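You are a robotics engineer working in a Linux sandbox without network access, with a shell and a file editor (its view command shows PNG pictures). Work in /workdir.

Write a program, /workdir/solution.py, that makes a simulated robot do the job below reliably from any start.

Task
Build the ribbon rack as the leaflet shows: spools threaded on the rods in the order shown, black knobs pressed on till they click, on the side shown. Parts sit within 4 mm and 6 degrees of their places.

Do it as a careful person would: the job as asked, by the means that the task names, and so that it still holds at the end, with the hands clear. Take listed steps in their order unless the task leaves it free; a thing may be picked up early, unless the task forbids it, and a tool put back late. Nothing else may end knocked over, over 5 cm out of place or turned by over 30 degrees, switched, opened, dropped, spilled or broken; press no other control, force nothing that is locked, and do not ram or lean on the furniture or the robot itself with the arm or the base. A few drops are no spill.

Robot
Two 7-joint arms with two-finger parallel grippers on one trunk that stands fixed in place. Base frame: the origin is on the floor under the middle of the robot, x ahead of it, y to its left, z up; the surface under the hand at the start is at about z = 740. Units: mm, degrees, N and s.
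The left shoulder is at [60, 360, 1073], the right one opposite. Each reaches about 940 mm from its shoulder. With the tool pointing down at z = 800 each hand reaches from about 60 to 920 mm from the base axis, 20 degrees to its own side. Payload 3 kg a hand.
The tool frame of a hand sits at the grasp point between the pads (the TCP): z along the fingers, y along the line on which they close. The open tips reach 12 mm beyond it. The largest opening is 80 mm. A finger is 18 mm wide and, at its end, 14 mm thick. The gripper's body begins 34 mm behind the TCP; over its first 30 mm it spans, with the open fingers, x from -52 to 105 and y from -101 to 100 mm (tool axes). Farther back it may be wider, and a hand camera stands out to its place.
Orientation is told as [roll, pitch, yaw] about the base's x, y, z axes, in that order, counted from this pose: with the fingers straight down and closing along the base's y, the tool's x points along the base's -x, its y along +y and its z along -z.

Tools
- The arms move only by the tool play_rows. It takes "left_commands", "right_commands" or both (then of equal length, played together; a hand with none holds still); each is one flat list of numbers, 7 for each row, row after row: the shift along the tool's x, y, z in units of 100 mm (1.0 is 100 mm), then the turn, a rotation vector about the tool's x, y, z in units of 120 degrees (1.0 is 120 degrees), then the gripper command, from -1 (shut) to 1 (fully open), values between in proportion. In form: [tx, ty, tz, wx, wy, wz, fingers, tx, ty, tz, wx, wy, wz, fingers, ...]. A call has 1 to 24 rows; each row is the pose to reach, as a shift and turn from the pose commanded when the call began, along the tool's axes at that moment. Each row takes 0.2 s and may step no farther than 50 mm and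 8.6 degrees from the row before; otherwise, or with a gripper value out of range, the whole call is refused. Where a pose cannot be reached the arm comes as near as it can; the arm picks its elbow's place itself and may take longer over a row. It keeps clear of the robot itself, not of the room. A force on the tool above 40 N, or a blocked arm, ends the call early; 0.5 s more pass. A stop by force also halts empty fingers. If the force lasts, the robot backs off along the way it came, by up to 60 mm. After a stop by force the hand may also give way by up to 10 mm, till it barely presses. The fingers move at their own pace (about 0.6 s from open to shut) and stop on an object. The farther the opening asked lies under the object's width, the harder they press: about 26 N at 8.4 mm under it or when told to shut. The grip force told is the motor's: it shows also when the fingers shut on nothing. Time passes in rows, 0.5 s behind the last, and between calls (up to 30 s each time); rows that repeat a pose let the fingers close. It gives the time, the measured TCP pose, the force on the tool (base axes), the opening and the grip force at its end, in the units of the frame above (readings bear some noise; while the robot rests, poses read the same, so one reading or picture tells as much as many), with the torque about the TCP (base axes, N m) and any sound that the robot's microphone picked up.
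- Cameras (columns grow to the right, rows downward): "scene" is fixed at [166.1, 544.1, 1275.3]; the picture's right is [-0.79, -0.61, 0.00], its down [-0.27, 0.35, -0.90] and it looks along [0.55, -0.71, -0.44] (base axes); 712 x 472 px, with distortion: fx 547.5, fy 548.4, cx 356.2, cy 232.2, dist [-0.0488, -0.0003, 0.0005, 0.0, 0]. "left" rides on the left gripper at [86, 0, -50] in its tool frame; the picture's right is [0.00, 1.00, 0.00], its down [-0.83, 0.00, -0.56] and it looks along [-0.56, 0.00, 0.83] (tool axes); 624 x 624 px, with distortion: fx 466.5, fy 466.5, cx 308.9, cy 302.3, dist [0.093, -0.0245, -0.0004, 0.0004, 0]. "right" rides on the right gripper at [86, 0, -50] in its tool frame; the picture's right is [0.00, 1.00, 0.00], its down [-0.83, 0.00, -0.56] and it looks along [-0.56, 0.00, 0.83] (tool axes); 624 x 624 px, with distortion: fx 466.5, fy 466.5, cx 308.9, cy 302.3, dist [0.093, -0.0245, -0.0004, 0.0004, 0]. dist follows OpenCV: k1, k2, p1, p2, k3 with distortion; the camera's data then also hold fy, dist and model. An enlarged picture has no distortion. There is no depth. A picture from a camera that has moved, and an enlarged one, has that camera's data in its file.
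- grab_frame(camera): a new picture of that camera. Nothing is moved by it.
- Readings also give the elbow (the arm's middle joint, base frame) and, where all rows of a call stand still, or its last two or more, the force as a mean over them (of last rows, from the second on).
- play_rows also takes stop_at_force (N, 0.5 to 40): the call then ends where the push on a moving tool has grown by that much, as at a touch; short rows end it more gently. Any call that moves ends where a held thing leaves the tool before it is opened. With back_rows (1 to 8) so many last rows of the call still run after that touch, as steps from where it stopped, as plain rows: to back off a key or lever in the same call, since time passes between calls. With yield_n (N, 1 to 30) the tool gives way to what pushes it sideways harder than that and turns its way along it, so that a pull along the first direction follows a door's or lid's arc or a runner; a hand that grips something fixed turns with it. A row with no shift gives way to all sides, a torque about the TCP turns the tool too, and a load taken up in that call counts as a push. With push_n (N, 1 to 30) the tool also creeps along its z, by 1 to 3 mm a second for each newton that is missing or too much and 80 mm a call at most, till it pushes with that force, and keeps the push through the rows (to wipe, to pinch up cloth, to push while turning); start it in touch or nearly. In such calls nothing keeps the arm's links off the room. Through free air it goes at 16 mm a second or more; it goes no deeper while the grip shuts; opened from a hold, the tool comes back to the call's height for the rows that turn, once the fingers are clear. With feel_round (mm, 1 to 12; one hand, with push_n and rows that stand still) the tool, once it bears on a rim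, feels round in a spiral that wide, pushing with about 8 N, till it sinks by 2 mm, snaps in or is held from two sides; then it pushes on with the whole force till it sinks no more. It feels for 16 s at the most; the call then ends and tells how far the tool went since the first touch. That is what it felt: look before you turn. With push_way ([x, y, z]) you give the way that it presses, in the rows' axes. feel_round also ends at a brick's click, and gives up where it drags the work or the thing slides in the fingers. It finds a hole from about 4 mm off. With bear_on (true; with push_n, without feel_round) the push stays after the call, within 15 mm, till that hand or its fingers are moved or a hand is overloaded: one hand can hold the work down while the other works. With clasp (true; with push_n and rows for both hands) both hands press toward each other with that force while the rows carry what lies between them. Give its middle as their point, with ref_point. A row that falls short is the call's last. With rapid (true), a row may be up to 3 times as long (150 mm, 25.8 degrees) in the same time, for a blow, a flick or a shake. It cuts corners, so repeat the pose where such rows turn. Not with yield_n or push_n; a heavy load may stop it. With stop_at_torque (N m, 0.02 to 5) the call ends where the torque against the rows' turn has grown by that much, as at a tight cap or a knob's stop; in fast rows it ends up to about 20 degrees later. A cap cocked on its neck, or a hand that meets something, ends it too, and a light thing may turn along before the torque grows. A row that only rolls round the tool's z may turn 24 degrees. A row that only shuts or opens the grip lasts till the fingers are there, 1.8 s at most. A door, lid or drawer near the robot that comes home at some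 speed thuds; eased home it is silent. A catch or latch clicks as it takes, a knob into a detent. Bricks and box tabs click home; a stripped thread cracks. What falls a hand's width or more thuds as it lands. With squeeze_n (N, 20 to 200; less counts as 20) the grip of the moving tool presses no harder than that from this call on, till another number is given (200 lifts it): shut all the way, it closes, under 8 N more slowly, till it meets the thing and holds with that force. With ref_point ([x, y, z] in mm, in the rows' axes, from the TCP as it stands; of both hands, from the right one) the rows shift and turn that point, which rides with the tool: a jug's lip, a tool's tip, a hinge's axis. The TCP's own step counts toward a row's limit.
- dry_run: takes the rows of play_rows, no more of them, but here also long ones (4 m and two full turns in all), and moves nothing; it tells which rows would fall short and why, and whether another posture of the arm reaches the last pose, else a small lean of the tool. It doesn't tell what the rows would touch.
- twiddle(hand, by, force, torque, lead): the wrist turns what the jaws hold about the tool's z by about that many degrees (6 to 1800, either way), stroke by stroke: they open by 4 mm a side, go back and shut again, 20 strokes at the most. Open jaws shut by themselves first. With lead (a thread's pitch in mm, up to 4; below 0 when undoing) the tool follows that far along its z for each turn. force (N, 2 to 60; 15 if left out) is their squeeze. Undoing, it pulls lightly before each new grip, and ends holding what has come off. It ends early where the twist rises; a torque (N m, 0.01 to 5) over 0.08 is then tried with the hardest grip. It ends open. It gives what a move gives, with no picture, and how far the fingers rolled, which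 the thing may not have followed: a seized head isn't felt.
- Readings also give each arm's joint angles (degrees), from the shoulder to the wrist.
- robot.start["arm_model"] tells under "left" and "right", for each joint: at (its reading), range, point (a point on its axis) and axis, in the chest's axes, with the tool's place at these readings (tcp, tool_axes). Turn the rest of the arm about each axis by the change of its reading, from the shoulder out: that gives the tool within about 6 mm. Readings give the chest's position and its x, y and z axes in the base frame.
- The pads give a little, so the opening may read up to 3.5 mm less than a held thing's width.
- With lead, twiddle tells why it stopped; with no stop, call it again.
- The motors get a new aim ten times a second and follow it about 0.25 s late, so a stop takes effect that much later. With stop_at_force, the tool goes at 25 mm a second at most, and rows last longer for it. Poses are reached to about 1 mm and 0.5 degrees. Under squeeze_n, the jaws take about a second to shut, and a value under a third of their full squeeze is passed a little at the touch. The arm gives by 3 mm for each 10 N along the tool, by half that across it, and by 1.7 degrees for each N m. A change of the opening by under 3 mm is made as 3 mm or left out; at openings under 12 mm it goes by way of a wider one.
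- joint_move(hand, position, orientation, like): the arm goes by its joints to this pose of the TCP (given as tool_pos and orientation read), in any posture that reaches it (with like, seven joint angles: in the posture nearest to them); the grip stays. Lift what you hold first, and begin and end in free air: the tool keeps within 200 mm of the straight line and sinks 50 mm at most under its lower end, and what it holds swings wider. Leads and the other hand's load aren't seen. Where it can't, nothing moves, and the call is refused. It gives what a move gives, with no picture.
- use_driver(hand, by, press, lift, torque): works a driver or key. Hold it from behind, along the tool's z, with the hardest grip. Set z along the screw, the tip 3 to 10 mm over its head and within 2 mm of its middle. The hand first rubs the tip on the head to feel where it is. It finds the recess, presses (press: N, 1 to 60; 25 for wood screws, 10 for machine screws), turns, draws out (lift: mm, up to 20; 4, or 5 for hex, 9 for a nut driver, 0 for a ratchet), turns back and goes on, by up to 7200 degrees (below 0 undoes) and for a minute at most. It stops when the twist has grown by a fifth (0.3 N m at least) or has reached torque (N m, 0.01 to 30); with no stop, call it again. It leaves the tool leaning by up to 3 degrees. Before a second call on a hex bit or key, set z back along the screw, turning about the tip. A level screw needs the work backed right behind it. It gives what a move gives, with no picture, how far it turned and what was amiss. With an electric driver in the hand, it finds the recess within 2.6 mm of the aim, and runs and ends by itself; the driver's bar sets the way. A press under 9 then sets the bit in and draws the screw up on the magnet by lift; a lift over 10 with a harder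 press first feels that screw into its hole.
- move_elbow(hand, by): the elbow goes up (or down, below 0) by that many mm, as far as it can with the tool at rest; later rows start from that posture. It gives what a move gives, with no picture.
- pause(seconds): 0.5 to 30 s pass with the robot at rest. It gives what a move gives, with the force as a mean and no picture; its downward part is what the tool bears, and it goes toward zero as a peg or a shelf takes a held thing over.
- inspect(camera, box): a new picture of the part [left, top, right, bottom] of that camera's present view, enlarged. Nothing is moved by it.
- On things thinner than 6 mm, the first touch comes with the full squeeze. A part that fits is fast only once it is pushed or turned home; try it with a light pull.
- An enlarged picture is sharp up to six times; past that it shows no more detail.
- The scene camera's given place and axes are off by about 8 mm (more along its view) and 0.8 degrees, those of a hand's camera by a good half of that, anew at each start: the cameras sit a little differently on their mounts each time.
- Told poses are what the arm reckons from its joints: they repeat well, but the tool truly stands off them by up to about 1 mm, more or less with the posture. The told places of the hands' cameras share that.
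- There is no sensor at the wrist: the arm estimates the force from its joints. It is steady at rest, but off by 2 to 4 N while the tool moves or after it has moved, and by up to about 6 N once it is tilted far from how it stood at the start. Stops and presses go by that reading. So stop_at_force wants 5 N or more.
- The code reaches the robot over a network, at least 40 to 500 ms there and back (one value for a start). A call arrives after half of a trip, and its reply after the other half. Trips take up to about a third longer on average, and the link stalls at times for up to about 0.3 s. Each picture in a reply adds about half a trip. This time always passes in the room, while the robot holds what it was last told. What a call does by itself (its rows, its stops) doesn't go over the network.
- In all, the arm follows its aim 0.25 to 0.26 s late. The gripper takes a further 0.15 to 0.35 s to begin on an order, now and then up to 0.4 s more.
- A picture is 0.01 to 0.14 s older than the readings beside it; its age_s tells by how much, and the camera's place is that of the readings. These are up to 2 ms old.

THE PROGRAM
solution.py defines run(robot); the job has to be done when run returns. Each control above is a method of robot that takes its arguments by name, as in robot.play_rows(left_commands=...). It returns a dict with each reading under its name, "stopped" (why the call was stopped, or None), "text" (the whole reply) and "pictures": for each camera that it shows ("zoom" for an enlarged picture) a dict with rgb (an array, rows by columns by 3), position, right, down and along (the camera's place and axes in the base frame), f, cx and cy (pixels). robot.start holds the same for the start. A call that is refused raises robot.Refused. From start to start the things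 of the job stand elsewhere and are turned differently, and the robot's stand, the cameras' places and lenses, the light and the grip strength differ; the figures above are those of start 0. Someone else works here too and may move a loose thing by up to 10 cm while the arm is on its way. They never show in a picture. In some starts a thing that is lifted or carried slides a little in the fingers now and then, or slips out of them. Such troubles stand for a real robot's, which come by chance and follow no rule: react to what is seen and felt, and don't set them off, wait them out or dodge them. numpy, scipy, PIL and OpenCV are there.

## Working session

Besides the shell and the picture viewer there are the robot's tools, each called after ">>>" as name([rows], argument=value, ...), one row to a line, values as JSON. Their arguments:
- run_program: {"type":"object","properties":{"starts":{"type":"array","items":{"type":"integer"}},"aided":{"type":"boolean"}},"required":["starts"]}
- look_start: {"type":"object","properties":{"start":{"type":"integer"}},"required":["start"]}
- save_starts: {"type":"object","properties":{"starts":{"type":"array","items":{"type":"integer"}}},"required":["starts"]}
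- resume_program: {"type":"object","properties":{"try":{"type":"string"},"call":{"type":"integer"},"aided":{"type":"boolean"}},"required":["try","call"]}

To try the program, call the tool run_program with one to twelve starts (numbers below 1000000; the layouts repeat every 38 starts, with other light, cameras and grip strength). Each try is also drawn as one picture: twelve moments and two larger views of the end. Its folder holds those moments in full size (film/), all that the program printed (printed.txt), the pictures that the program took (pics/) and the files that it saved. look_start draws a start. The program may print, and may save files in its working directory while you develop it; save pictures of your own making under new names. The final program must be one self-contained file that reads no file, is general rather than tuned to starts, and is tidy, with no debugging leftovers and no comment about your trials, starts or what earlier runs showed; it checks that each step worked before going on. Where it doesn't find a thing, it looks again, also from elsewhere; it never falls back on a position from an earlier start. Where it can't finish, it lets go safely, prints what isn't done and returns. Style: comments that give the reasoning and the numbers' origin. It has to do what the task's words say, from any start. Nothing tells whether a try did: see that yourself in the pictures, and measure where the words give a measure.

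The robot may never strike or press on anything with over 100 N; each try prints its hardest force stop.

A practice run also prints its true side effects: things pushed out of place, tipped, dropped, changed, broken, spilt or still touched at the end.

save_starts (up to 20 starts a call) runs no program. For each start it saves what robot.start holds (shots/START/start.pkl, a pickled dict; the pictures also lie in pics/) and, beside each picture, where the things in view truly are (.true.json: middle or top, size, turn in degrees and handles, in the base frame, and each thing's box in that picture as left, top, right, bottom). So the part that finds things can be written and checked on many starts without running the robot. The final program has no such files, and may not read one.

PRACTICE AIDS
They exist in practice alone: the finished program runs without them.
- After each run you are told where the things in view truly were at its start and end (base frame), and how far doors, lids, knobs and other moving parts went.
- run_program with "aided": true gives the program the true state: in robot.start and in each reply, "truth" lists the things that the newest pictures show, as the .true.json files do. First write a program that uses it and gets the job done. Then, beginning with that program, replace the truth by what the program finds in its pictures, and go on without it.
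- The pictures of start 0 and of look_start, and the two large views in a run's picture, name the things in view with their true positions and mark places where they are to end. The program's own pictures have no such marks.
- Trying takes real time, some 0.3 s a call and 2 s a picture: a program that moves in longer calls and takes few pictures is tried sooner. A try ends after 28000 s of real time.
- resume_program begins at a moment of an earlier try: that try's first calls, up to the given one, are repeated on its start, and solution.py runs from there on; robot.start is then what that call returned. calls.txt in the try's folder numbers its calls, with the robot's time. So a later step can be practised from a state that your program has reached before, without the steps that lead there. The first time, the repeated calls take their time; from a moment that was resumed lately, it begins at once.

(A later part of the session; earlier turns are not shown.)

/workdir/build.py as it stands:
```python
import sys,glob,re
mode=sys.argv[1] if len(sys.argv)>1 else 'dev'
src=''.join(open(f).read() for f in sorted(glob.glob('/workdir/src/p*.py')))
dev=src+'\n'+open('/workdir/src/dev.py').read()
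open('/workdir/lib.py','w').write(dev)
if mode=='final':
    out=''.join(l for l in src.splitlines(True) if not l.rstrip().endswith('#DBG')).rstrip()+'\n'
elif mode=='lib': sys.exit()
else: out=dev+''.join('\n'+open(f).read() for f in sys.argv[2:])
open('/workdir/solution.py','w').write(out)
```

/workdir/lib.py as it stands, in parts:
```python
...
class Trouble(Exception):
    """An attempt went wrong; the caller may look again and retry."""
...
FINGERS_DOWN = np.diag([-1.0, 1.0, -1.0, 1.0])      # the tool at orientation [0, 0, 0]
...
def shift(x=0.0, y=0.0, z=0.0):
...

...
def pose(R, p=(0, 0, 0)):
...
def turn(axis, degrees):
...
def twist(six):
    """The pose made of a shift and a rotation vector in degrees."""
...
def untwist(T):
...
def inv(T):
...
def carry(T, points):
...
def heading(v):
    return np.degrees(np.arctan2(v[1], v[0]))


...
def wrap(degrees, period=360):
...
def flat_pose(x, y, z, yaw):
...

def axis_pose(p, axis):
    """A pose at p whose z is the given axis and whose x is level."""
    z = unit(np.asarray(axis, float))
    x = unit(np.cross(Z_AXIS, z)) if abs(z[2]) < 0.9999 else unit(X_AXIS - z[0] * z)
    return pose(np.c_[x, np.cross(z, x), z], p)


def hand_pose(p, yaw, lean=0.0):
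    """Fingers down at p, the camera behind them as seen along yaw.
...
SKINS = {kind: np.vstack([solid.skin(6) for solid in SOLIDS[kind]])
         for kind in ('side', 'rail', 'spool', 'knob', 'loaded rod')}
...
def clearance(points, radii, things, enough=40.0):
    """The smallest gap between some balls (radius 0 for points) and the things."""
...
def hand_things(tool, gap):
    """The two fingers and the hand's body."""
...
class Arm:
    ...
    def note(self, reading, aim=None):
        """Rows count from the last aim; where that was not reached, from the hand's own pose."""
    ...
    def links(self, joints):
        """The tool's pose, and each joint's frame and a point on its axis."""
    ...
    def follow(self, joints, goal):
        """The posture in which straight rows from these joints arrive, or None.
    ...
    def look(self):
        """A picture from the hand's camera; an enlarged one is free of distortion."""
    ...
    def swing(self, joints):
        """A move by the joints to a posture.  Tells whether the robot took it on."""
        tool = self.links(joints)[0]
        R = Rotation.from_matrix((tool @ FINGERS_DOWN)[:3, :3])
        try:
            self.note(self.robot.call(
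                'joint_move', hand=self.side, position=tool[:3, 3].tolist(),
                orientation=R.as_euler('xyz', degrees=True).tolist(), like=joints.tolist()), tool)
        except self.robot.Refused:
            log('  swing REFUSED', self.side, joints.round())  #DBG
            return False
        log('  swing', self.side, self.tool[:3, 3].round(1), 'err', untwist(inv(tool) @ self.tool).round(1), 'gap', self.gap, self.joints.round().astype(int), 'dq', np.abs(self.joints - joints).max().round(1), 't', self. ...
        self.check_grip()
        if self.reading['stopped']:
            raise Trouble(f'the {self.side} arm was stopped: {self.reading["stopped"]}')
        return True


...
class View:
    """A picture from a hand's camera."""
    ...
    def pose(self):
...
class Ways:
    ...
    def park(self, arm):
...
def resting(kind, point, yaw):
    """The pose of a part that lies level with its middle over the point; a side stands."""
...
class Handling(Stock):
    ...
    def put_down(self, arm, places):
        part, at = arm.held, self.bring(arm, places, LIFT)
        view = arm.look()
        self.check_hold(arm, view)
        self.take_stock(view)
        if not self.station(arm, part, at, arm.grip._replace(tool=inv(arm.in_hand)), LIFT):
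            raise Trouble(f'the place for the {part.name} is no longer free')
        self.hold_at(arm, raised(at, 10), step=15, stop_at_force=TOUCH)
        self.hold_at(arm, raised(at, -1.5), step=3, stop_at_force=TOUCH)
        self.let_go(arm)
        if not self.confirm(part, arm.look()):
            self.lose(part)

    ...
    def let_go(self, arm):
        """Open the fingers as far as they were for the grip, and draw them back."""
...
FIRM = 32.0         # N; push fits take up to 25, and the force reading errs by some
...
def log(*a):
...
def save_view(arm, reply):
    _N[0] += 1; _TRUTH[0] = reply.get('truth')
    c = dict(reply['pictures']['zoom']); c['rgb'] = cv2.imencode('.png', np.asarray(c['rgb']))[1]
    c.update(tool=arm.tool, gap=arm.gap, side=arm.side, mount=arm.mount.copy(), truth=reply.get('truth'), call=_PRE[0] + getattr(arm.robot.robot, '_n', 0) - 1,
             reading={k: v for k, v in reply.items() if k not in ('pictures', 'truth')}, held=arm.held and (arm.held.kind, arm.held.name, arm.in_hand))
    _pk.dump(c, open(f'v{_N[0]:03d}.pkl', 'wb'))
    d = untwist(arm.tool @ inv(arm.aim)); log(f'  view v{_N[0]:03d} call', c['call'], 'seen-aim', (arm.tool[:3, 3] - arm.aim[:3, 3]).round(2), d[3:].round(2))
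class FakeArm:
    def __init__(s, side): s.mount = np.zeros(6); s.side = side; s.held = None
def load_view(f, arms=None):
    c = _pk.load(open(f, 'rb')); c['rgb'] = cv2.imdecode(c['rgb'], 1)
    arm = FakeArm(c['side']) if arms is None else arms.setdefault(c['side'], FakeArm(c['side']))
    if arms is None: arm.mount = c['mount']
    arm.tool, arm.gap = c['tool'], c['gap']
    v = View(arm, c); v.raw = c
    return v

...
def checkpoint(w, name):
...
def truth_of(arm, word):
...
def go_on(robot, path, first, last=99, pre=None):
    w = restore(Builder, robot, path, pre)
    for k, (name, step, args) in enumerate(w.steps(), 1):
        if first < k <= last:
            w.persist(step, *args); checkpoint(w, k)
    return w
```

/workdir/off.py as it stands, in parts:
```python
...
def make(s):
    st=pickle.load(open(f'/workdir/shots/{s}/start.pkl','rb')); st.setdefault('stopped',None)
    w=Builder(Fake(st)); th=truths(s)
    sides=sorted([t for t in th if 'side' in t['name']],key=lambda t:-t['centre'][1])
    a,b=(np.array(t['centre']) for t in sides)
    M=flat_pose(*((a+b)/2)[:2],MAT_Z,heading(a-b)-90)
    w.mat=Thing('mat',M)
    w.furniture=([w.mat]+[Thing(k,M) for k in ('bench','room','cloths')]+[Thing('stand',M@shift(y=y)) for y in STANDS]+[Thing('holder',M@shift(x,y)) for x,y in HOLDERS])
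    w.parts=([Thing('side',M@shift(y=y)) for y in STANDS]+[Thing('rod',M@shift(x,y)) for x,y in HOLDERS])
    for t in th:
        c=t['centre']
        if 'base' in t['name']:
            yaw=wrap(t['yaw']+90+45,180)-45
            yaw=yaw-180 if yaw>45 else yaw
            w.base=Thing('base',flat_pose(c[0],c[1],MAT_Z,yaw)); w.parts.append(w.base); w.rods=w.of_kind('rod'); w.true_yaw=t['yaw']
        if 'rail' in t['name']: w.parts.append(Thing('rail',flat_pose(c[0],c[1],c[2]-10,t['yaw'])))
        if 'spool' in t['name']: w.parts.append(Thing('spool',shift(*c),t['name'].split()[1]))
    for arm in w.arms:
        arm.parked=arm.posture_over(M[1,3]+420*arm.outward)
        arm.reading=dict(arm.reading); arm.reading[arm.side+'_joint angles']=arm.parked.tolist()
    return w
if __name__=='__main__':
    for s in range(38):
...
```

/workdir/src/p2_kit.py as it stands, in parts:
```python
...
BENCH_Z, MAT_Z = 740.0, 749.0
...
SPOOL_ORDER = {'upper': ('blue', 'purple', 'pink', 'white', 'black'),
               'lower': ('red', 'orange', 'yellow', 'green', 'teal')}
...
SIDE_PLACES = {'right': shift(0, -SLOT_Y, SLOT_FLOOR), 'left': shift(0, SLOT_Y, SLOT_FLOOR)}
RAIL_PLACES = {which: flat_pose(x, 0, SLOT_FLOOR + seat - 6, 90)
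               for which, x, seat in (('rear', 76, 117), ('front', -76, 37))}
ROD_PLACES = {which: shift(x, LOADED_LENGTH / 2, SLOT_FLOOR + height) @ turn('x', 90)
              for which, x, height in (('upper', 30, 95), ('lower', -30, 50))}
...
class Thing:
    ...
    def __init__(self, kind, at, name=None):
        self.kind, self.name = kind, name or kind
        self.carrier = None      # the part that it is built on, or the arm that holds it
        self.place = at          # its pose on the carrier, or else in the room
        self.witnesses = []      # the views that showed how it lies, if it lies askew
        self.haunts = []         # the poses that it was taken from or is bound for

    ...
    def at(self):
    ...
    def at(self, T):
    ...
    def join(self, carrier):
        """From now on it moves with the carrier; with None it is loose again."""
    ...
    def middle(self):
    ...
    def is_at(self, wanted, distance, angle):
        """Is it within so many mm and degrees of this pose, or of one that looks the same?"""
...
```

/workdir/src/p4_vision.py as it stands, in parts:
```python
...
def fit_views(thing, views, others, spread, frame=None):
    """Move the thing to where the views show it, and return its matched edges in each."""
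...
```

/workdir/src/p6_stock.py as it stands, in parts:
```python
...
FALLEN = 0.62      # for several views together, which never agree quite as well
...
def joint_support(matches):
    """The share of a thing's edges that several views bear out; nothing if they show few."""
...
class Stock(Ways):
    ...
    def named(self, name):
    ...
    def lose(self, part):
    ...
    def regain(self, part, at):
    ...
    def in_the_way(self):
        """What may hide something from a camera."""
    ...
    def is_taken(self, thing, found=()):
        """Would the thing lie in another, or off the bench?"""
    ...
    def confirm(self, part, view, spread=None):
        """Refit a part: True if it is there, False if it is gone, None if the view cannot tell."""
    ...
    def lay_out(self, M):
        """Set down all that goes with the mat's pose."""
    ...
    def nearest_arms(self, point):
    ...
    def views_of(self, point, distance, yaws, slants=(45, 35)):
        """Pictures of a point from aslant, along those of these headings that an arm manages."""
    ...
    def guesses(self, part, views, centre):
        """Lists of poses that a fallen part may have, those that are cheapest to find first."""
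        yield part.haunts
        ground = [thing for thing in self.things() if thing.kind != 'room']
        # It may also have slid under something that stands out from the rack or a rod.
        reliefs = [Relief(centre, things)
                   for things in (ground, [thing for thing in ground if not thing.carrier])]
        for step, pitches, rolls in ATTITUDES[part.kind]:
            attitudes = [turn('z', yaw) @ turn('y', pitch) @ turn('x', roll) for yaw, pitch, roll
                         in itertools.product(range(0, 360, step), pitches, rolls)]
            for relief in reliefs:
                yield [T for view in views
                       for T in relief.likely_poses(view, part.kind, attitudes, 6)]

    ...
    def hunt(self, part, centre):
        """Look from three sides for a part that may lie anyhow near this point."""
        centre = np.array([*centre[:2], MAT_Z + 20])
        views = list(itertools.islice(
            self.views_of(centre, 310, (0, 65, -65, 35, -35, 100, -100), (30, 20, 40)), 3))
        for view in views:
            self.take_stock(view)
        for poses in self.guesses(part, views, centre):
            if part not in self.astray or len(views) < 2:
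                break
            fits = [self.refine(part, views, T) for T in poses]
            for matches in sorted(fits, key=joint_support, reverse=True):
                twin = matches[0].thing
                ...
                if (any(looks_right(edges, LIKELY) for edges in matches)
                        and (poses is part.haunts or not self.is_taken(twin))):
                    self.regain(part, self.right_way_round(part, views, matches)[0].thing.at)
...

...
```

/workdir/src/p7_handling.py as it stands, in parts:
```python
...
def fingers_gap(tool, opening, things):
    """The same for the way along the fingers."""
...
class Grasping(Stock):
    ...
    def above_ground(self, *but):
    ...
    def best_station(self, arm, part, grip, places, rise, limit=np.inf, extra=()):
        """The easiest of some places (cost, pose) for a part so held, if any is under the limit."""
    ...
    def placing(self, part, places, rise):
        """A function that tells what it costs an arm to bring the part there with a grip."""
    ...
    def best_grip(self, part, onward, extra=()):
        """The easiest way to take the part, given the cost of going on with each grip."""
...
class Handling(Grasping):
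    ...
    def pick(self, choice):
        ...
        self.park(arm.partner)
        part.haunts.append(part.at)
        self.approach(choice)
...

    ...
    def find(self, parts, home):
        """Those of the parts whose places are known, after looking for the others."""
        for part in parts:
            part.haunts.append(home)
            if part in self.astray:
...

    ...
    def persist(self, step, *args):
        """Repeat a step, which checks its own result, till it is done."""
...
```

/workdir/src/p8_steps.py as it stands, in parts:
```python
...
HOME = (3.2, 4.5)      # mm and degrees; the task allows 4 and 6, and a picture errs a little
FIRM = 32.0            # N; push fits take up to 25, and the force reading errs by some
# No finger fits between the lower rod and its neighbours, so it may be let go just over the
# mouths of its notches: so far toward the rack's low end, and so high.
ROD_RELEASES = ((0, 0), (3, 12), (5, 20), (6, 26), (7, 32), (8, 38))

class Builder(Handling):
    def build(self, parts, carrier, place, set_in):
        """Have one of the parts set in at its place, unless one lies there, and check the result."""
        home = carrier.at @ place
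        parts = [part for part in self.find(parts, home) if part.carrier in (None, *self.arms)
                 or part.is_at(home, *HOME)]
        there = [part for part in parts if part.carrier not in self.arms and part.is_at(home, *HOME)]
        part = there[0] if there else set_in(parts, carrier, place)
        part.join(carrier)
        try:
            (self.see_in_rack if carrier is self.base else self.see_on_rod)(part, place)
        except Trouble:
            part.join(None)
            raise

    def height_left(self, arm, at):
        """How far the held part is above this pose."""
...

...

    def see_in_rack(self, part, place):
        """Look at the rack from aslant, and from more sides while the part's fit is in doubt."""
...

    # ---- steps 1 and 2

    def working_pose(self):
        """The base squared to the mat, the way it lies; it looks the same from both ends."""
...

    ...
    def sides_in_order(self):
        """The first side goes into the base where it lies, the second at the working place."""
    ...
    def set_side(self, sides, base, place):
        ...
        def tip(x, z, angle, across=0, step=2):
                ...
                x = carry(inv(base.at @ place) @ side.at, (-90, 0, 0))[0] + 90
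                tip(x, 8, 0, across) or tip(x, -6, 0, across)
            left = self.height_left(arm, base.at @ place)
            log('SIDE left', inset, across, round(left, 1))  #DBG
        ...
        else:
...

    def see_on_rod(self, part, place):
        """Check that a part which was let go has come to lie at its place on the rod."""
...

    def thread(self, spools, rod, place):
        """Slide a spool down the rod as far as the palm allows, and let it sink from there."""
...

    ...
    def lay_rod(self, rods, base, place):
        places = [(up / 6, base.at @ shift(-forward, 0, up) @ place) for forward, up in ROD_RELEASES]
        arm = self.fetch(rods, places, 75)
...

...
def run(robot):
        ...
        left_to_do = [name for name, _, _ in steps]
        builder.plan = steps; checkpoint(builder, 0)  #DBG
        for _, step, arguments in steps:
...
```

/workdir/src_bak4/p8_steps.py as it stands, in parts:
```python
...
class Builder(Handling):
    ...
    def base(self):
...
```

```bash
cd /workdir && python - <<'EOF'
def sub(f,a,b,n=1):
    s=open(f).read(); assert s.count(a)>=1,(f,a); open(f,'w').write(s.replace(a,b) if n==0 else s.replace(a,b,n))
f='src/p8_steps.py'
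s=open(f).read()
a=s.index('    def build(self'); b=s.index('    def height_left')
s=s[:a]+'''    def build(self, parts, carrier, place, set_in):
        """Have one of the parts set in at its place, unless one lies there; check the result."""
        home = carrier.at @ place
        parts = self.find([part for part in parts if part.carrier in (None, *self.arms)
                           or part.is_at(home, *HOME)], home)
        there = [part for part in parts
                 if part.carrier not in self.arms and part.is_at(home, *HOME)]
        part = there[0] if there else set_in(parts, carrier, place)
        part.join(None)
        (self.see_in_rack if carrier is self.base else self.see_on_rod)(part, carrier, place)
        part.join(carrier)

'''+s[b:]
a=s.index('    def see_in_rack'); b=s.index('    # ---- steps 1 and 2')
s=s[:a]+'''    def see_in_rack(self, part, base, place):
        """Look at the rack from aslant, and from more sides while the part's fit is in doubt."""
        turns = (50, -50, 90, -90, 20, -20) if part.kind == 'side' else (0, 45, -45, 90, -90, 20)
        yaws, start = np.add(turns, heading(base.at[:3, 0])), inv(base.at) @ part.at
        views, support = [], 1
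        for doubt, view in zip((1.5, 4, 8), self.views_of(part.middle, 230, yaws)):
            (self.tie if views else self.see_rack)(view)
            views.append(view)
            part.at = base.at @ start
            support = joint_support(
                fit_views(part, views, self.in_the_way(), np.repeat([doubt, doubt / 2], 3)))
            log('FIT', part.name, len(views), 'support', round(support, 2), untwist(inv(base.at @ place) @ part.at).round(1), part.is_at(base.at @ place, *HOME), truth_of(view.arm, part.name[-3:]))  #DBG
            if support > FALLEN and part.is_at(base.at @ place, *HOME):
                return
        part.witnesses = views
        if support <= FALLEN:
            self.lose(part)
        raise Trouble(f'the {part.name} is not seen to have gone home')

'''+s[b:]
a=s.index('    def see_on_rod'); b=s.index('    def thread')
s=s[:a]+'''    def see_on_rod(self, part, rod, place):
        """Check that a part which was let go has come to lie at its place on the rod."""
        near = self.nearest_arms(part.middle)[0]
        views = itertools.chain([near.look()], self.views_of(part.middle, 200, (0, 40, -40)))
        for view in itertools.islice(views, 3):
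            there = self.confirm(part, view, (1.2, 1.2, 2, 1, 1, 0.01))
            there, part.at = there and part.is_at(rod.at @ place, 5, 10), rod.at @ place
            if there:
                return
        self.lose(part)
        raise Trouble(f'the {part.name} is not on the rod')

'''+s[b:]
open(f,'w').write(s)
sub(f,"""                tip(x, 8, 0, across) or tip(x, -6, 0, across)
""","""                if not tip(x, 8, 0, across):
                    tip(x, -6, 0, across)
""")
sub(f,"builder.plan = steps; checkpoint(builder, 0)","builder._order = [steps[k][2][0][0] for k in (1, 2)]; checkpoint(builder, 0)")
f='src/p7_handling.py'
sub(f,"part.haunts.append(part.at)","part.haunts['taken from'] = part.at")
sub(f,"part.haunts.append(home)","part.haunts['bound for'] = home")
sub('src/p2_kit.py',"self.haunts = []         # the poses that it was taken from or is bound for","self.haunts = {}         # the poses that it was taken from and is bound for")
f='src/p6_stock.py'
sub(f,"yield part.haunts\n","yield list(part.haunts.values())\n")
sub(f,"for poses in self.guesses(part, views, centre):","for count, poses in enumerate(self.guesses(part, views, centre)):")
sub(f,"(poses is part.haunts or not self.is_taken(twin))","(count == 0 or not self.is_taken(twin))")
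f='src/dev.py'
sub(f,"held=arm.held and (arm.held.kind, arm.held.name, arm.in_hand))","held=arm.held and (arm.held.kind, arm.held.name, arm.held.place), partner=(arm.partner.tool, arm.partner.gap))")
sub(f,"""    def __init__(s, side): s.mount = np.zeros(6); s.side = side; s.held = None
""","""    def __init__(s, side): s.mount = np.zeros(6); s.side = side; s.held = None
    hand = property(lambda s: hand_things(s.tool, s.gap))
""")
sub(f,"""    v = View(arm, c); v.raw = c
""","""    arm.partner = FakeArm('x'); arm.partner.tool, arm.partner.gap = c.get('partner', (shift(z=3000), 80))
    v = View(arm, c); v.raw = c
""")
sub(f,"""    for k, (name, step, args) in enumerate(w.steps(), 1):
        if first < k <= last:
            w.persist(step, *args); checkpoint(w, k)
    return w""","""    w.sides_in_order = lambda: w._order
    steps = w.steps(); del w.sides_in_order
    for k, (name, step, args) in enumerate(steps, 1):
        if first < k <= last:
            w.persist(step, *args); checkpoint(w, k)
    return w""")
s=open('off.py').read()
a=s.index("    w.mat=Thing"); b=s.index("    for arm in w.arms:")
s=s[:a]+'''    w.lay_out(M)
    def put(name,at): w.regain([p for p in w.astray if p.name==name][0],at)
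    for t in th:
        c=t['centre']
        if 'base' in t['name']:
            yaw=wrap(t['yaw']+90+45,180)-45
            yaw=yaw-180 if yaw>45 else yaw
            w.base.at=flat_pose(c[0],c[1],MAT_Z,yaw); w.true_yaw=t['yaw']
        if 'rail' in t['name']: put('rail',flat_pose(c[0],c[1],c[2]-10,t['yaw']))
        if 'spool' in t['name']: put(t['name'].split()[1],shift(*c))
'''+s[b:]
s=s.replace("arm.reading=dict(arm.reading); arm.reading[arm.side+'_joint angles']=arm.parked.tolist()","arm.reading=dict(arm.reading); arm.reading[arm.side+'_joint angles']=arm.parked.tolist(); arm.tool=arm.links(arm.parked)[0]")
s=s[:s.index("if __name__")]
open('off.py','w').write(s)
EOF
cat > f3.py <<'EOF'
import sys,time,off
from lib import *
import lib
lib.log=lambda *a:None
for s in map(int,sys.argv[1:]):
    w=off.make(s); M=w.mat.at; out=[]; t0=time.process_time()
    def do(parts,places,rise,on,pl):
        t=time.process_time()
        cs=sorted((w.best_grip(p,w.placing(p,places,rise)) for p in parts if p in w.parts and not p.carrier),key=lambda c:c.cost)
        if not cs: return
        c=cs[0]; name=parts[0].name; extra=''
        if name=='loaded rod' and c.arm:
            b=w.best_station(c.arm,c.part,c.grip.for_letting_go,places,rise); extra=str((inv(on.at@pl)[:3,:3].T@np.zeros(3)+ (inv(on.at)@b.at)[:3,3]-pl[:3,3]).round().astype(int).tolist())+str((b.at@c.grip.tool)[:3,2].round(1))
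        (c.cost>5 or name in('side','rail','loaded rod')) and out.append(f'{name[:3]} {c.cost:.1f}{c.arm.side[0] if c.arm else ""}'+extra+(f'({time.process_time()-t:.0f}s)' if time.process_time()-t>4 else ''))
        p=c.part or [p for p in parts if p in w.parts and not p.carrier][0]; p.at=on.at@pl; p.join(on); return c
    order=w.sides_in_order(); out.append('LR'[int(order[0].middle[1]<order[1].middle[1])])
    for side,pl in zip(order,SIDE_PLACES.values()):
        do([side],[(0,w.base.at@pl)],50,w.base,pl); w.base.at=w.working_pose()
    B=w.base.at
    for pl in RAIL_PLACES.values(): do(w.named('rail'),[(0,B@pl)],35,w.base,pl)
    for (k,cols),rod in zip(SPOOL_ORDER.items(),w.rods):
        for i,c in enumerate(cols):
            rests=42+20*i; low=max(114,rests+1)
            do(w.named(c),[(0,rod.at@shift(z=low))],161-low+40,rod,shift(z=rests))
        w.parts=[p for p in w.parts if p.carrier is not rod]; rod.kind=rod.name='loaded rod'
        do([rod],[(up/6,B@shift(-f,0,up)@ROD_PLACES[k]) for f,up in ROD_RELEASES],75,w.base,ROD_PLACES[k])
    print(s,' '.join(out),f'{time.process_time()-t0:.0f}s',flush=True)
EOF
python build.py lib && (timeout 500 python f3.py 0 2 12 & timeout 500 python f3.py 13 21 5; wait)
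```

```text
0 R sid 0.0r sid 1.4r rai 1.7r rai 1.8l loa 6.0l[-3, 0, 12][ 0.7  0.  -0.7](34s) loa 10.7l[-8, 0, 38][ 0.7  0.  -0.7](30s) 87s
13 R sid 0.9r sid 0.0l rai 2.3l rai 2.4r loa 6.0l[-3, 0, 12][ 0.7 -0.  -0.7](32s) loa 10.8r[-8, 0, 38][ 0.7 -0.  -0.7](33s) 89s
2 R sid 0.0r sid 0.2l rai 3.4r rai 1.1l loa 5.8l[-3, 0, 12][ 0.7  0.  -0.7](35s) loa 10.8l[-8, 0, 38][ 0.7  0.  -0.7](30s) 90s
21 L sid 0.8l sid 1.5r rai 2.7l rai inf(5s) loa 5.7l[-3, 0, 12][ 0.  -0.7 -0.7](34s) loa 10.5l[-8, 0, 38][ 0.  -0.7 -0.7](33s) 95s
12 R sid 0.3r sid 0.0l rai 2.9l rai 16.4r loa 5.7l[-3, 0, 12][ 0.  -0.7 -0.7](35s) loa 10.6l[-8, 0, 38][ 0.  -0.7 -0.7](31s) 91s
5 R sid 0.0r sid 0.5l rai 4.6r(6s) rai 1.0l loa 5.9l[-3, 0, 12][ 0.7  0.  -0.7](32s) loa 10.8l[-8, 0, 38][ 0.7  0.  -0.7](25s) 87s
```

```bash
cd /workdir && python - <<'EOF'
def sub(f,a,b,n=1):
    s=open(f).read(); assert s.count(a)>=1,(f,a); open(f,'w').write(s.replace(a,b) if n==0 else s.replace(a,b,n))
f='src/p8_steps.py'
sub(f,'''# No finger fits between the lower rod and its neighbours, so it may be let go just over the
# mouths of its notches: so far toward the rack's low end, and so high.
ROD_RELEASES = ((0, 0), (3, 12), (5, 20), (6, 26), (7, 32), (8, 38))''','''# No finger fits between a rod's spools and the rail beside them, so a rod is let go in or just
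# over the mouths of its notches: so far toward the rack's low end, and so high.
ROD_RELEASES = ((0, 12), (2, 17), (4, 21), (6, 26), (7, 31), (8, 36), (8, 41))''')
sub(f,"places = [(up / 6, base.at @ shift(-forward, 0, up) @ place) for forward, up in ROD_RELEASES]","places = [((up - 12) / 8, base.at @ shift(-forward, 0, up) @ place)\n                  for forward, up in ROD_RELEASES]")
EOF
python build.py lib
cat > g1.py <<'EOF'
import off,lib
from lib import *
lib.log=lambda *a:None
w=off.make(0); w.base.at=B=w.working_pose()
for s,pl in zip(w.named('side'),SIDE_PLACES.values()): s.at=B@pl
for s,pl in zip([p for p in w.parts if p.kind=='rail'],RAIL_PLACES.values()): s.at=B@pl
w.parts=[p for p in w.parts if p.kind not in('spool',)]
for rod,k in zip(w.rods,ROD_PLACES):
    rod.kind='loaded rod'; around=w.above_ground(rod); print(k)
    for f,up in ((0,0),(0,6),(0,12),(2,17),(4,21),(6,26),(9,26),(7,31),(10,31),(8,36)):
        row=[]
        for depth in (1,5):
            best=[]
            for th in range(0,70,3):
                at=B@shift(-f,0,up)@ROD_PLACES[k]
                gs=[]
                for sg in (1,-1):
                  for half in (0,180):
                    tool=axis_pose(at[:3,3],at[:3,2])@turn('z',sg*th+half)@hand_pose((0,0,92),90,-90)@shift(z=-depth)
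                    if tool[2,2]<0 and (inv(B)@tool)[0,2]>=0: gs.append(fingers_gap(tool,62,around))
                best.append((round(max(gs),1),th))
            row.append(max(best))
        print('  ',f,up,row)
    rod.at=B@ROD_PLACES[k]
EOF
python g1.py
```

```text
upperTraceback (most recent call last):
  File "/workdir/g1.py", line 21, in <module>
    best.append((round(max(gs),1),th))
                       ~~~^^^^
ValueError: max() iterable argument is empty
```

```bash
cd /workdir && sed -i 's/round(max(gs),1)/round(float(max(gs+[-99])),1)/' g1.py && python g1.py
```

```text
upper
   0 0 [(0.4, 45), (1.9, 42)]
   0 6 [(1.7, 48), (3.2, 45)]
   0 12 [(3.9, 51), (4.8, 48)]
   2 17 [(6.1, 51), (8.9, 48)]
   4 21 [(8.5, 51), (11.2, 48)]
   6 26 [(13.5, 51), (15.0, 51)]
   9 26 [(13.5, 51), (15.0, 51)]
   7 31 [(15.0, 51), (15.0, 54)]
   10 31 [(15.0, 51), (15.0, 54)]
   8 36 [(15.0, 54), (15.0, 57)]
lower
   0 0 [(-5.0, 39), (-5.5, 30)]
   0 6 [(-5.3, 48), (-4.7, 27)]
   0 12 [(-4.2, 30), (-4.2, 33)]
   2 17 [(-4.6, 63), (-4.3, 42)]
   4 21 [(-4.3, 42), (-2.7, 42)]
   6 26 [(-1.2, 45), (-1.7, 45)]
   9 26 [(-1.3, 18), (-1.2, 15)]
   7 31 [(0.3, 45), (0.4, 45)]
   10 31 [(-1.3, 48), (0.0, 30)]
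   8 36 [(2.3, 54), (2.5, 51)]
```

```bash
cd /workdir && cat > ks.py <<'EOF'
"""kinematic dry run: no vision, ideal robot"""
import sys,time,off,lib
from lib import *
class Ideal:
    Refused=ValueError
    def __init__(s,w): s.w=w; s.heard=[]; s.t=0; s.n=0; s.paths=[]
    def reading(s,arm,joints,gap):
        r=dict(arm.reading); T=arm.links(joints)[0]
        r[arm.side+'_joint angles']=list(joints); r[arm.side+'_tool_pos']=T[:3,3]; r[arm.side+'_finger_gap']=gap
        r[arm.side+'_orientation']=Rotation.from_matrix((T@FINGERS_DOWN)[:3,:3]).as_euler('xyz',degrees=True); r['stopped']=None
        if arm.held: s.paths.append((arm.held.name,T[:3,3]))
        return r
    def call(s,name,**a):
        s.n+=1; arms={x.side:x for x in s.w.arms}
        if name=='joint_move': arm=arms[a['hand']]; return s.reading(arm,np.array(a['like']),arm.gap)
        if name=='play_rows':
            side='left' if 'left_commands' in a else 'right'; arm=arms[side]; row=np.array(a[side+'_commands'][-7:])
            q=arm.follow(arm.joints,arm.aim@twist(np.r_[row[:3]*100,row[3:6]*120])); gap=(row[6]+1)*40
            if gap==0: gap=s.width if arm.gap>0 and (not arm.held or 1) else 0
            if arm.held and row[6]==-1: gap=arm.gap
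            if q is None: r=s.reading(arm,arm.joints,gap); r['stopped']='IDEAL: unreachable'; return r
            return s.reading(arm,q,gap)
class K(Builder):
    def confirm(s,*a,**k): return True
    def take_stock(s,*a): pass
    def check_hold(s,*a): pass
    def see_rack(s,*a): pass
    def see_on_rod(s,part,rod,place): part.at=rod.at@place
    def has_clicked(s): s.clk=not getattr(s,'clk',True); return s.clk
    def shut_on(s,arm,part,grip): s.robot.width=grip.width-.5; super().shut_on(arm,part,grip); s.picks.append((part.name[:3],arm.side[0]))
    def see_in_rack(s,part,base,place):
        turns=(50,-50,90,-90,20,-20) if part.kind=='side' else (0,45,-45,90,-90,20)
        n=len(list(itertools.islice(s.views_of(part.middle,230,np.add(turns,heading(base.at[:3,0]))),2)))
        if n<2: s.notes.append(f'views{n}')
    def seek(s,part): raise Trouble('astray '+part.name)
Arm.look=lambda s:None
Arm.wait=lambda s,t:None
def make(s,seed=None,verbose=False):
    lib.log=(lambda *a:print(*a) if not a[0].startswith('  ') else None) if verbose else (lambda *a:None)
    w=off.make(s); w.__class__=K; w.robot=Ideal(w); w.picks=[]; w.notes=[]; w.robot.width=0
    for a in w.arms: a.robot=w.robot; a.note(w.robot.reading(a,a.parked,80))
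    rng=np.random.default_rng(s if seed is None else seed)
    for p in list(w.astray):
        while True:
            at=resting(p.kind,carry(w.mat.at,(rng.uniform(-215,80),rng.uniform(-360,360),0)),rng.uniform(0,360))
            if clearance(carry(at,SKINS[p.kind]),0,w.above_ground())>15: break
        w.regain(p,at)
    return w
def play(w,first=0,last=99,steps=None):
    for k,(name,step,args) in enumerate(steps or w.steps(),1):
        if first<k<=last and not name.startswith('check'):
            t=time.process_time(); n=len(w.picks)
            try: step(*args)
            except Trouble as e: w.notes.append(f'FAIL {name}: {e}'); return False
            t=time.process_time()-t; n=len(w.picks)-n
            if t>25 or n>1 or (n and k==1): w.notes.append(f'{name[4:]}:{"+".join(a+b for a,b in w.picks[len(w.picks)-n:])},{t:.0f}s')
    for a in w.arms: w.park(a)
    return True
if __name__=='__main__':
    for s in map(int,sys.argv[1:]):
        w=make(s,verbose=len(sys.argv)==2); t=time.process_time(); ok=play(w)
        print(s,ok,w.robot.n,f'{time.process_time()-t:.0f}s',' | '.join(w.notes),flush=True)
EOF
(timeout 560 python ks.py 21 > v/k21.txt 2>&1 & timeout 560 python ks.py 0 12 > v/k0.txt 2>&1; wait); cat v/k0.txt; cut -c1-130 v/k21.txt | grep -v ONTO | tail -50
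```

```text
/workdir/lib.py:1931: UserWarning: Gimbal lock detected. Setting third angle to zero since it is not possible to uniquely determine all angles.
  self.travel(arm, choice.station.back)
/workdir/lib.py:633: UserWarning: Gimbal lock detected. Setting third angle to zero since it is not possible to uniquely determine all angles.
  self.note(self.robot.call(
/workdir/lib.py:609: UserWarning: Gimbal lock detected. Setting third angle to zero since it is not possible to uniquely determine all angles.
  self.note(self.robot.call(
0 False 272 106s upper rod:loal,25s | FAIL pressing the lower knob home: the knob has not clicked
12 True 357 224s ring the base:knor,20s | front rail:rail+rail+rail+rail,71s | lower rod:loal,33s
later yellow 0.1
later green 0.3
aside black 10 3.43
pick black right cost 3.4 [   0.    0.    4.  127. -127.   -0.] 74 tool z [ 0.  0. -1.] t 0.0
aside knob 10 12.41
pick knob left cost 12.4 [   0.   -5.   16.   21. -116. -116.] 42 tool z [-0.21 -0.27 -0.94] t 0.0
costs [0.81]
pick side left cost 0.8 [ 13.   0.  93.   0. 170.   0.] 34 tool z [ 0.17  0.   -0.98] t 0.0
SIDE left 6 0 -6.0
SLIDE [-0.1 -0.1  1.   0.   0.  -0. ]
costs [1.55]
pick side right cost 1.5 [ 13.   0.  93.   0. 180.   0.] 34 tool z [ 0.  0. -1.] t 0.0
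SIDE left 6 0 -6.0
costs [2.74, 10.23]
pick rail left cost 2.7 [-28.   0.  16.   0. 166.   0.] 28 tool z [ 0.24 -0.01 -0.97] t 0.0
RAIL left (0, 0) -8.0
costs [40.32]
aside rail 10 14.91
pick rail left cost 14.9 [-70.   0.  16.   0. 166.   0.] 28 tool z [ 0.24  0.04 -0.97] t 0.0
costs [8.79]
aside rail 10 11.88
pick rail right cost 11.9 [-12.   0.  26.   0. 180.   0.] 24 tool z [-0. -0. -1.] t 0.0
costs [8.72]
aside rail 10 11.72
pick rail right cost 11.7 [-12.   0.  26.   0. 180.   0.] 24 tool z [-0.  0. -1.] t 0.0
costs [8.71]
pick rail right cost 8.7 [-12.   0.  26.   0. 180.   0.] 24 tool z [-0.  0. -1.] t 0.0
RAIL left (0, 0) -8.0
costs [3.07]
pick blue left cost 3.1 [   0.    0.    7. -115.  115.   22.] 74 tool z [ 0.36  0.1  -0.93] t 0.0
costs [1.01]
pick purple right cost 1.0 [   0.    0.    4.  127. -127.   -0.] 74 tool z [ 0.  0. -1.] t 0.0
costs [0.98]
pick pink left cost 1.0 [   0.    0.    4.  127. -127.   -0.] 74 tool z [ 0.  0. -1.] t 0.0
costs [2.22]
pick white right cost 2.2 [   0.    0.    6. -121.  121.   13.] 74 tool z [ 0.2   0.05 -0.98] t 0.0
costs [inf]
aside black 10 inf
21 False 209 155s ring the base:blar+knol,11s | front rail:rail+rair+rair+rair,88s | FAIL the black spool: no grip takes the black
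```

```bash
cd /workdir && cat > sub.py <<'EOF'
def sub(f,a,b,n=1):
    import glob
    if not f.endswith('.py'): f=glob.glob(f'/workdir/src/{f}*.py')[0]
    s=open(f).read(); assert s.count(a)>=1,(f,a); open(f,'w').write(s.replace(a,b) if n==0 else s.replace(a,b,n))
def between(f,a,b,new):
    import glob
    if not f.endswith('.py'): f=glob.glob(f'/workdir/src/{f}*.py')[0]
    s=open(f).read(); i=s.index(a); j=s.index(b,i); open(f,'w').write(s[:i]+new+s[j:])
EOF
python - <<'EOF'
from sub import *
sub('p7',"""        self.let_go(arm)
        if not self.confirm(part, arm.look()):""","""        self.let_go(arm)
        part.at = at
        if not self.confirm(part, arm.look()):""")
sub('p3',"""        R = Rotation.from_matrix((tool @ FINGERS_DOWN)[:3, :3])
""","")
sub('p3',"orientation=R.as_euler('xyz', degrees=True).tolist(), like","orientation=roll_pitch_yaw(tool), like")
sub('p1','''def axis_pose(p, axis):''','''def roll_pitch_yaw(tool):
    """The tool's orientation as the robot tells it."""
    yaw = heading(-tool[:3, 0])
    R = turn('z', -yaw) @ tool @ FINGERS_DOWN
    return [heading((R[1, 1], -R[1, 2])), heading((R[0, 0], -R[2, 0])), yaw]


def axis_pose(p, axis):''')
sub('p1',"return np.degrees(np.arctan2(v[1], v[0]))","return float(np.degrees(np.arctan2(v[1], v[0])))")
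sub('ks.py',"Rotation.from_matrix((T@FINGERS_DOWN)[:3,:3]).as_euler('xyz',degrees=True)","roll_pitch_yaw(T)")
sub('ks.py',"    def has_clicked(s): s.clk=not getattr(s,'clk',True); return s.clk\n","")
sub('ks.py',"        if name=='play_rows':\n","        if name=='play_rows':\n            if a.get('stop_at_force')==FIRM: s.heard.append('snap')\n")
EOF
python build.py lib; python -c "
from lib import *
for T in [pose(Rotation.random().as_matrix()) for _ in range(3)]+[hand_pose((0,0,0),30,90),hand_pose((0,0,0),70,-90)]:
    print(np.abs(pose(Rotation.from_euler('xyz',roll_pitch_yaw(T),degrees=True).as_matrix())@FINGERS_DOWN-T).max())"
(nohup python ks.py 21 26 13 28 32 1 3 4 6 8 10 14 16 18 20 22 24 30 34 36 > v/ka.txt 2>&1 &) ; (nohup python ks.py 12 0 2 5 7 9 11 15 17 19 23 25 27 29 31 33 35 37 > v/kb.txt 2>&1 &); sleep 500; cat v/ka.txt v/kb.txt
```

```text
2.220446049250313e-16
1.6653345369377348e-16
2.220446049250313e-16
8.040613248383183e-17
2.220446049250313e-16
21 True 371 201s ring the base:blar+knol,12s | front rail:rail+rair,38s | ing the lower knob on:knol+knol,33s | lower rod:loal,36s
26 True 349 156s ring the base:blar,11s | front rail:rair+rair,16s | lower rod:loal,35s
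13 True 322 126s ring the base:knol,5s | lower rod:loar,28s
12 True 338 186s ring the base:knor,21s | front rail:rail+rail,27s | lower rod:loal,35s
0 True 302 141s upper rod:loal,26s | lower rod:loal,29s
2 True 308 133s lower rod:loal,27s
```

```bash
cd /workdir; ps aux | grep ks.py | head; cat v/ka.txt v/kb.txt | tail -60; ls src; wc -l src/*
```

```text
agent     6958  0.0  0.0   4320  2688 ?        S    07:56   0:00 grep ks.py
21 True 371 201s ring the base:blar+knol,12s | front rail:rail+rair,38s | ing the lower knob on:knol+knol,33s | lower rod:loal,36s
26 True 349 156s ring the base:blar,11s | front rail:rair+rair,16s | lower rod:loal,35s
13 True 322 126s ring the base:knol,5s | lower rod:loar,28s
28 True 358 181s ring the base:knor,28s | front rail:rail+rail,13s | blue spool:blul+blul,26s | red spool:redr+redr,8s | lower rod:loal,27s
32 True 319 129s white spool:whir+whir,23s | lower rod:loal,26s
1 True 327 145s ring the base:knol,24s | lower rod:loal,28s
3 True 305 132s lower rod:loal,27s
4 True 324 131s front rail:rail+rail,15s | lower rod:loal,27s
6 True 321 159s ring the base:knol,23s | upper rod:loal,27s | lower rod:loal,28s
8 True 317 140s lower rod:loar,30s
10 True 346 184s ring the base:blal+knol,44s | upper rod:loal,25s | lower rod:loal,34s
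14 True 307 170s upper rod:loal,26s | lower rod:loal,31s
16 True 331 160s ring the base:blal,21s | lower rod:loal,35s
18 True 345 228s front rail:rail+rail,33s | blue spool:blal+blul,26s | ing the lower knob on:knol+knol,33s | lower rod:loal,28s
20 True 336 157s ring the base:knol,10s | teal spool:tear+tear,17s | lower rod:loar,31s
22 True 305 121s lower rod:loar,26s
24 True 347 171s ring the base:blal+knor,48s | lower rod:loal,29s
30 True 363 189s ring the base:orar+knol,26s | black spool:blal+blal,25s | upper rod:loal,25s | ing the lower knob on:knol+knor,27s | lower rod:loal,30s
34 True 332 202s ring the base:knor,42s | front rail:rair+rair,22s | lower rod:loal,29s
36 True 336 182s ring the base:knol,46s | upper rod:loal,27s | lower rod:loal,30s
12 True 338 186s ring the base:knor,21s | front rail:rail+rail,27s | lower rod:loal,35s
0 True 302 141s upper rod:loal,26s | lower rod:loal,29s
2 True 308 133s lower rod:loal,27s
5 True 328 141s ring the base:knol,5s | upper rod:loal,27s | lower rod:loal,29s
7 True 329 178s ring the base:knol,55s | lower rod:loal,30s
9 True 338 148s front rail:rair+rair,8s | blue spool:blul+blul,19s | lower rod:loal,30s
11 True 337 180s ring the base:blal+knol,54s | lower rod:loal,31s
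15 True 309 127s lower rod:loal,31s
Traceback (most recent call last):
  File "/workdir/ks.py", line 61, in <module>
    w=make(s,verbose=len(sys.argv)==2); t=time.process_time(); ok=play(w)
                                                                  ~~~~^^^
  File "/workdir/ks.py", line 53, in play
    try: step(*args)
         ~~~~^^^^^^^
  File "/workdir/lib.py", line 2216, in build
    part = there[0] if there else set_in(parts, carrier, place)
                                  ~~~~~~^^^^^^^^^^^^^^^^^^^^^^^
  File "/workdir/lib.py", line 2364, in set_rail
    self.watch(arm)
    ~~~~~~~~~~^^^^^
  File "/workdir/lib.py", line 2140, in watch
    edges = fit(part, self.tie(view), self.in_the_way(), (4, 0.3, 4, 0.1, 3, 0.1), arm.tool)
                      ~~~~~~~~^^^^^^
  File "/workdir/lib.py", line 2130, in tie
    view.tool = known @ inv(self.base.at) @ view.tool
                                            ^^^^^^^^^
AttributeError: 'NoneType' object has no attribute 'tool'
dev.py
p1_geometry.py
p2_kit.py
p3_arm.py
p4_vision.py
p5_ways.py
p6_stock.py
p7_handling.py
p8_steps.py
    85 src/dev.py
   187 src/p1_geometry.py
   175 src/p2_kit.py
   289 src/p3_arm.py
   425 src/p4_vision.py
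   188 src/p5_ways.py
   374 src/p6_stock.py
   553 src/p7_handling.py
   339 src/p8_steps.py
  2615 total
```

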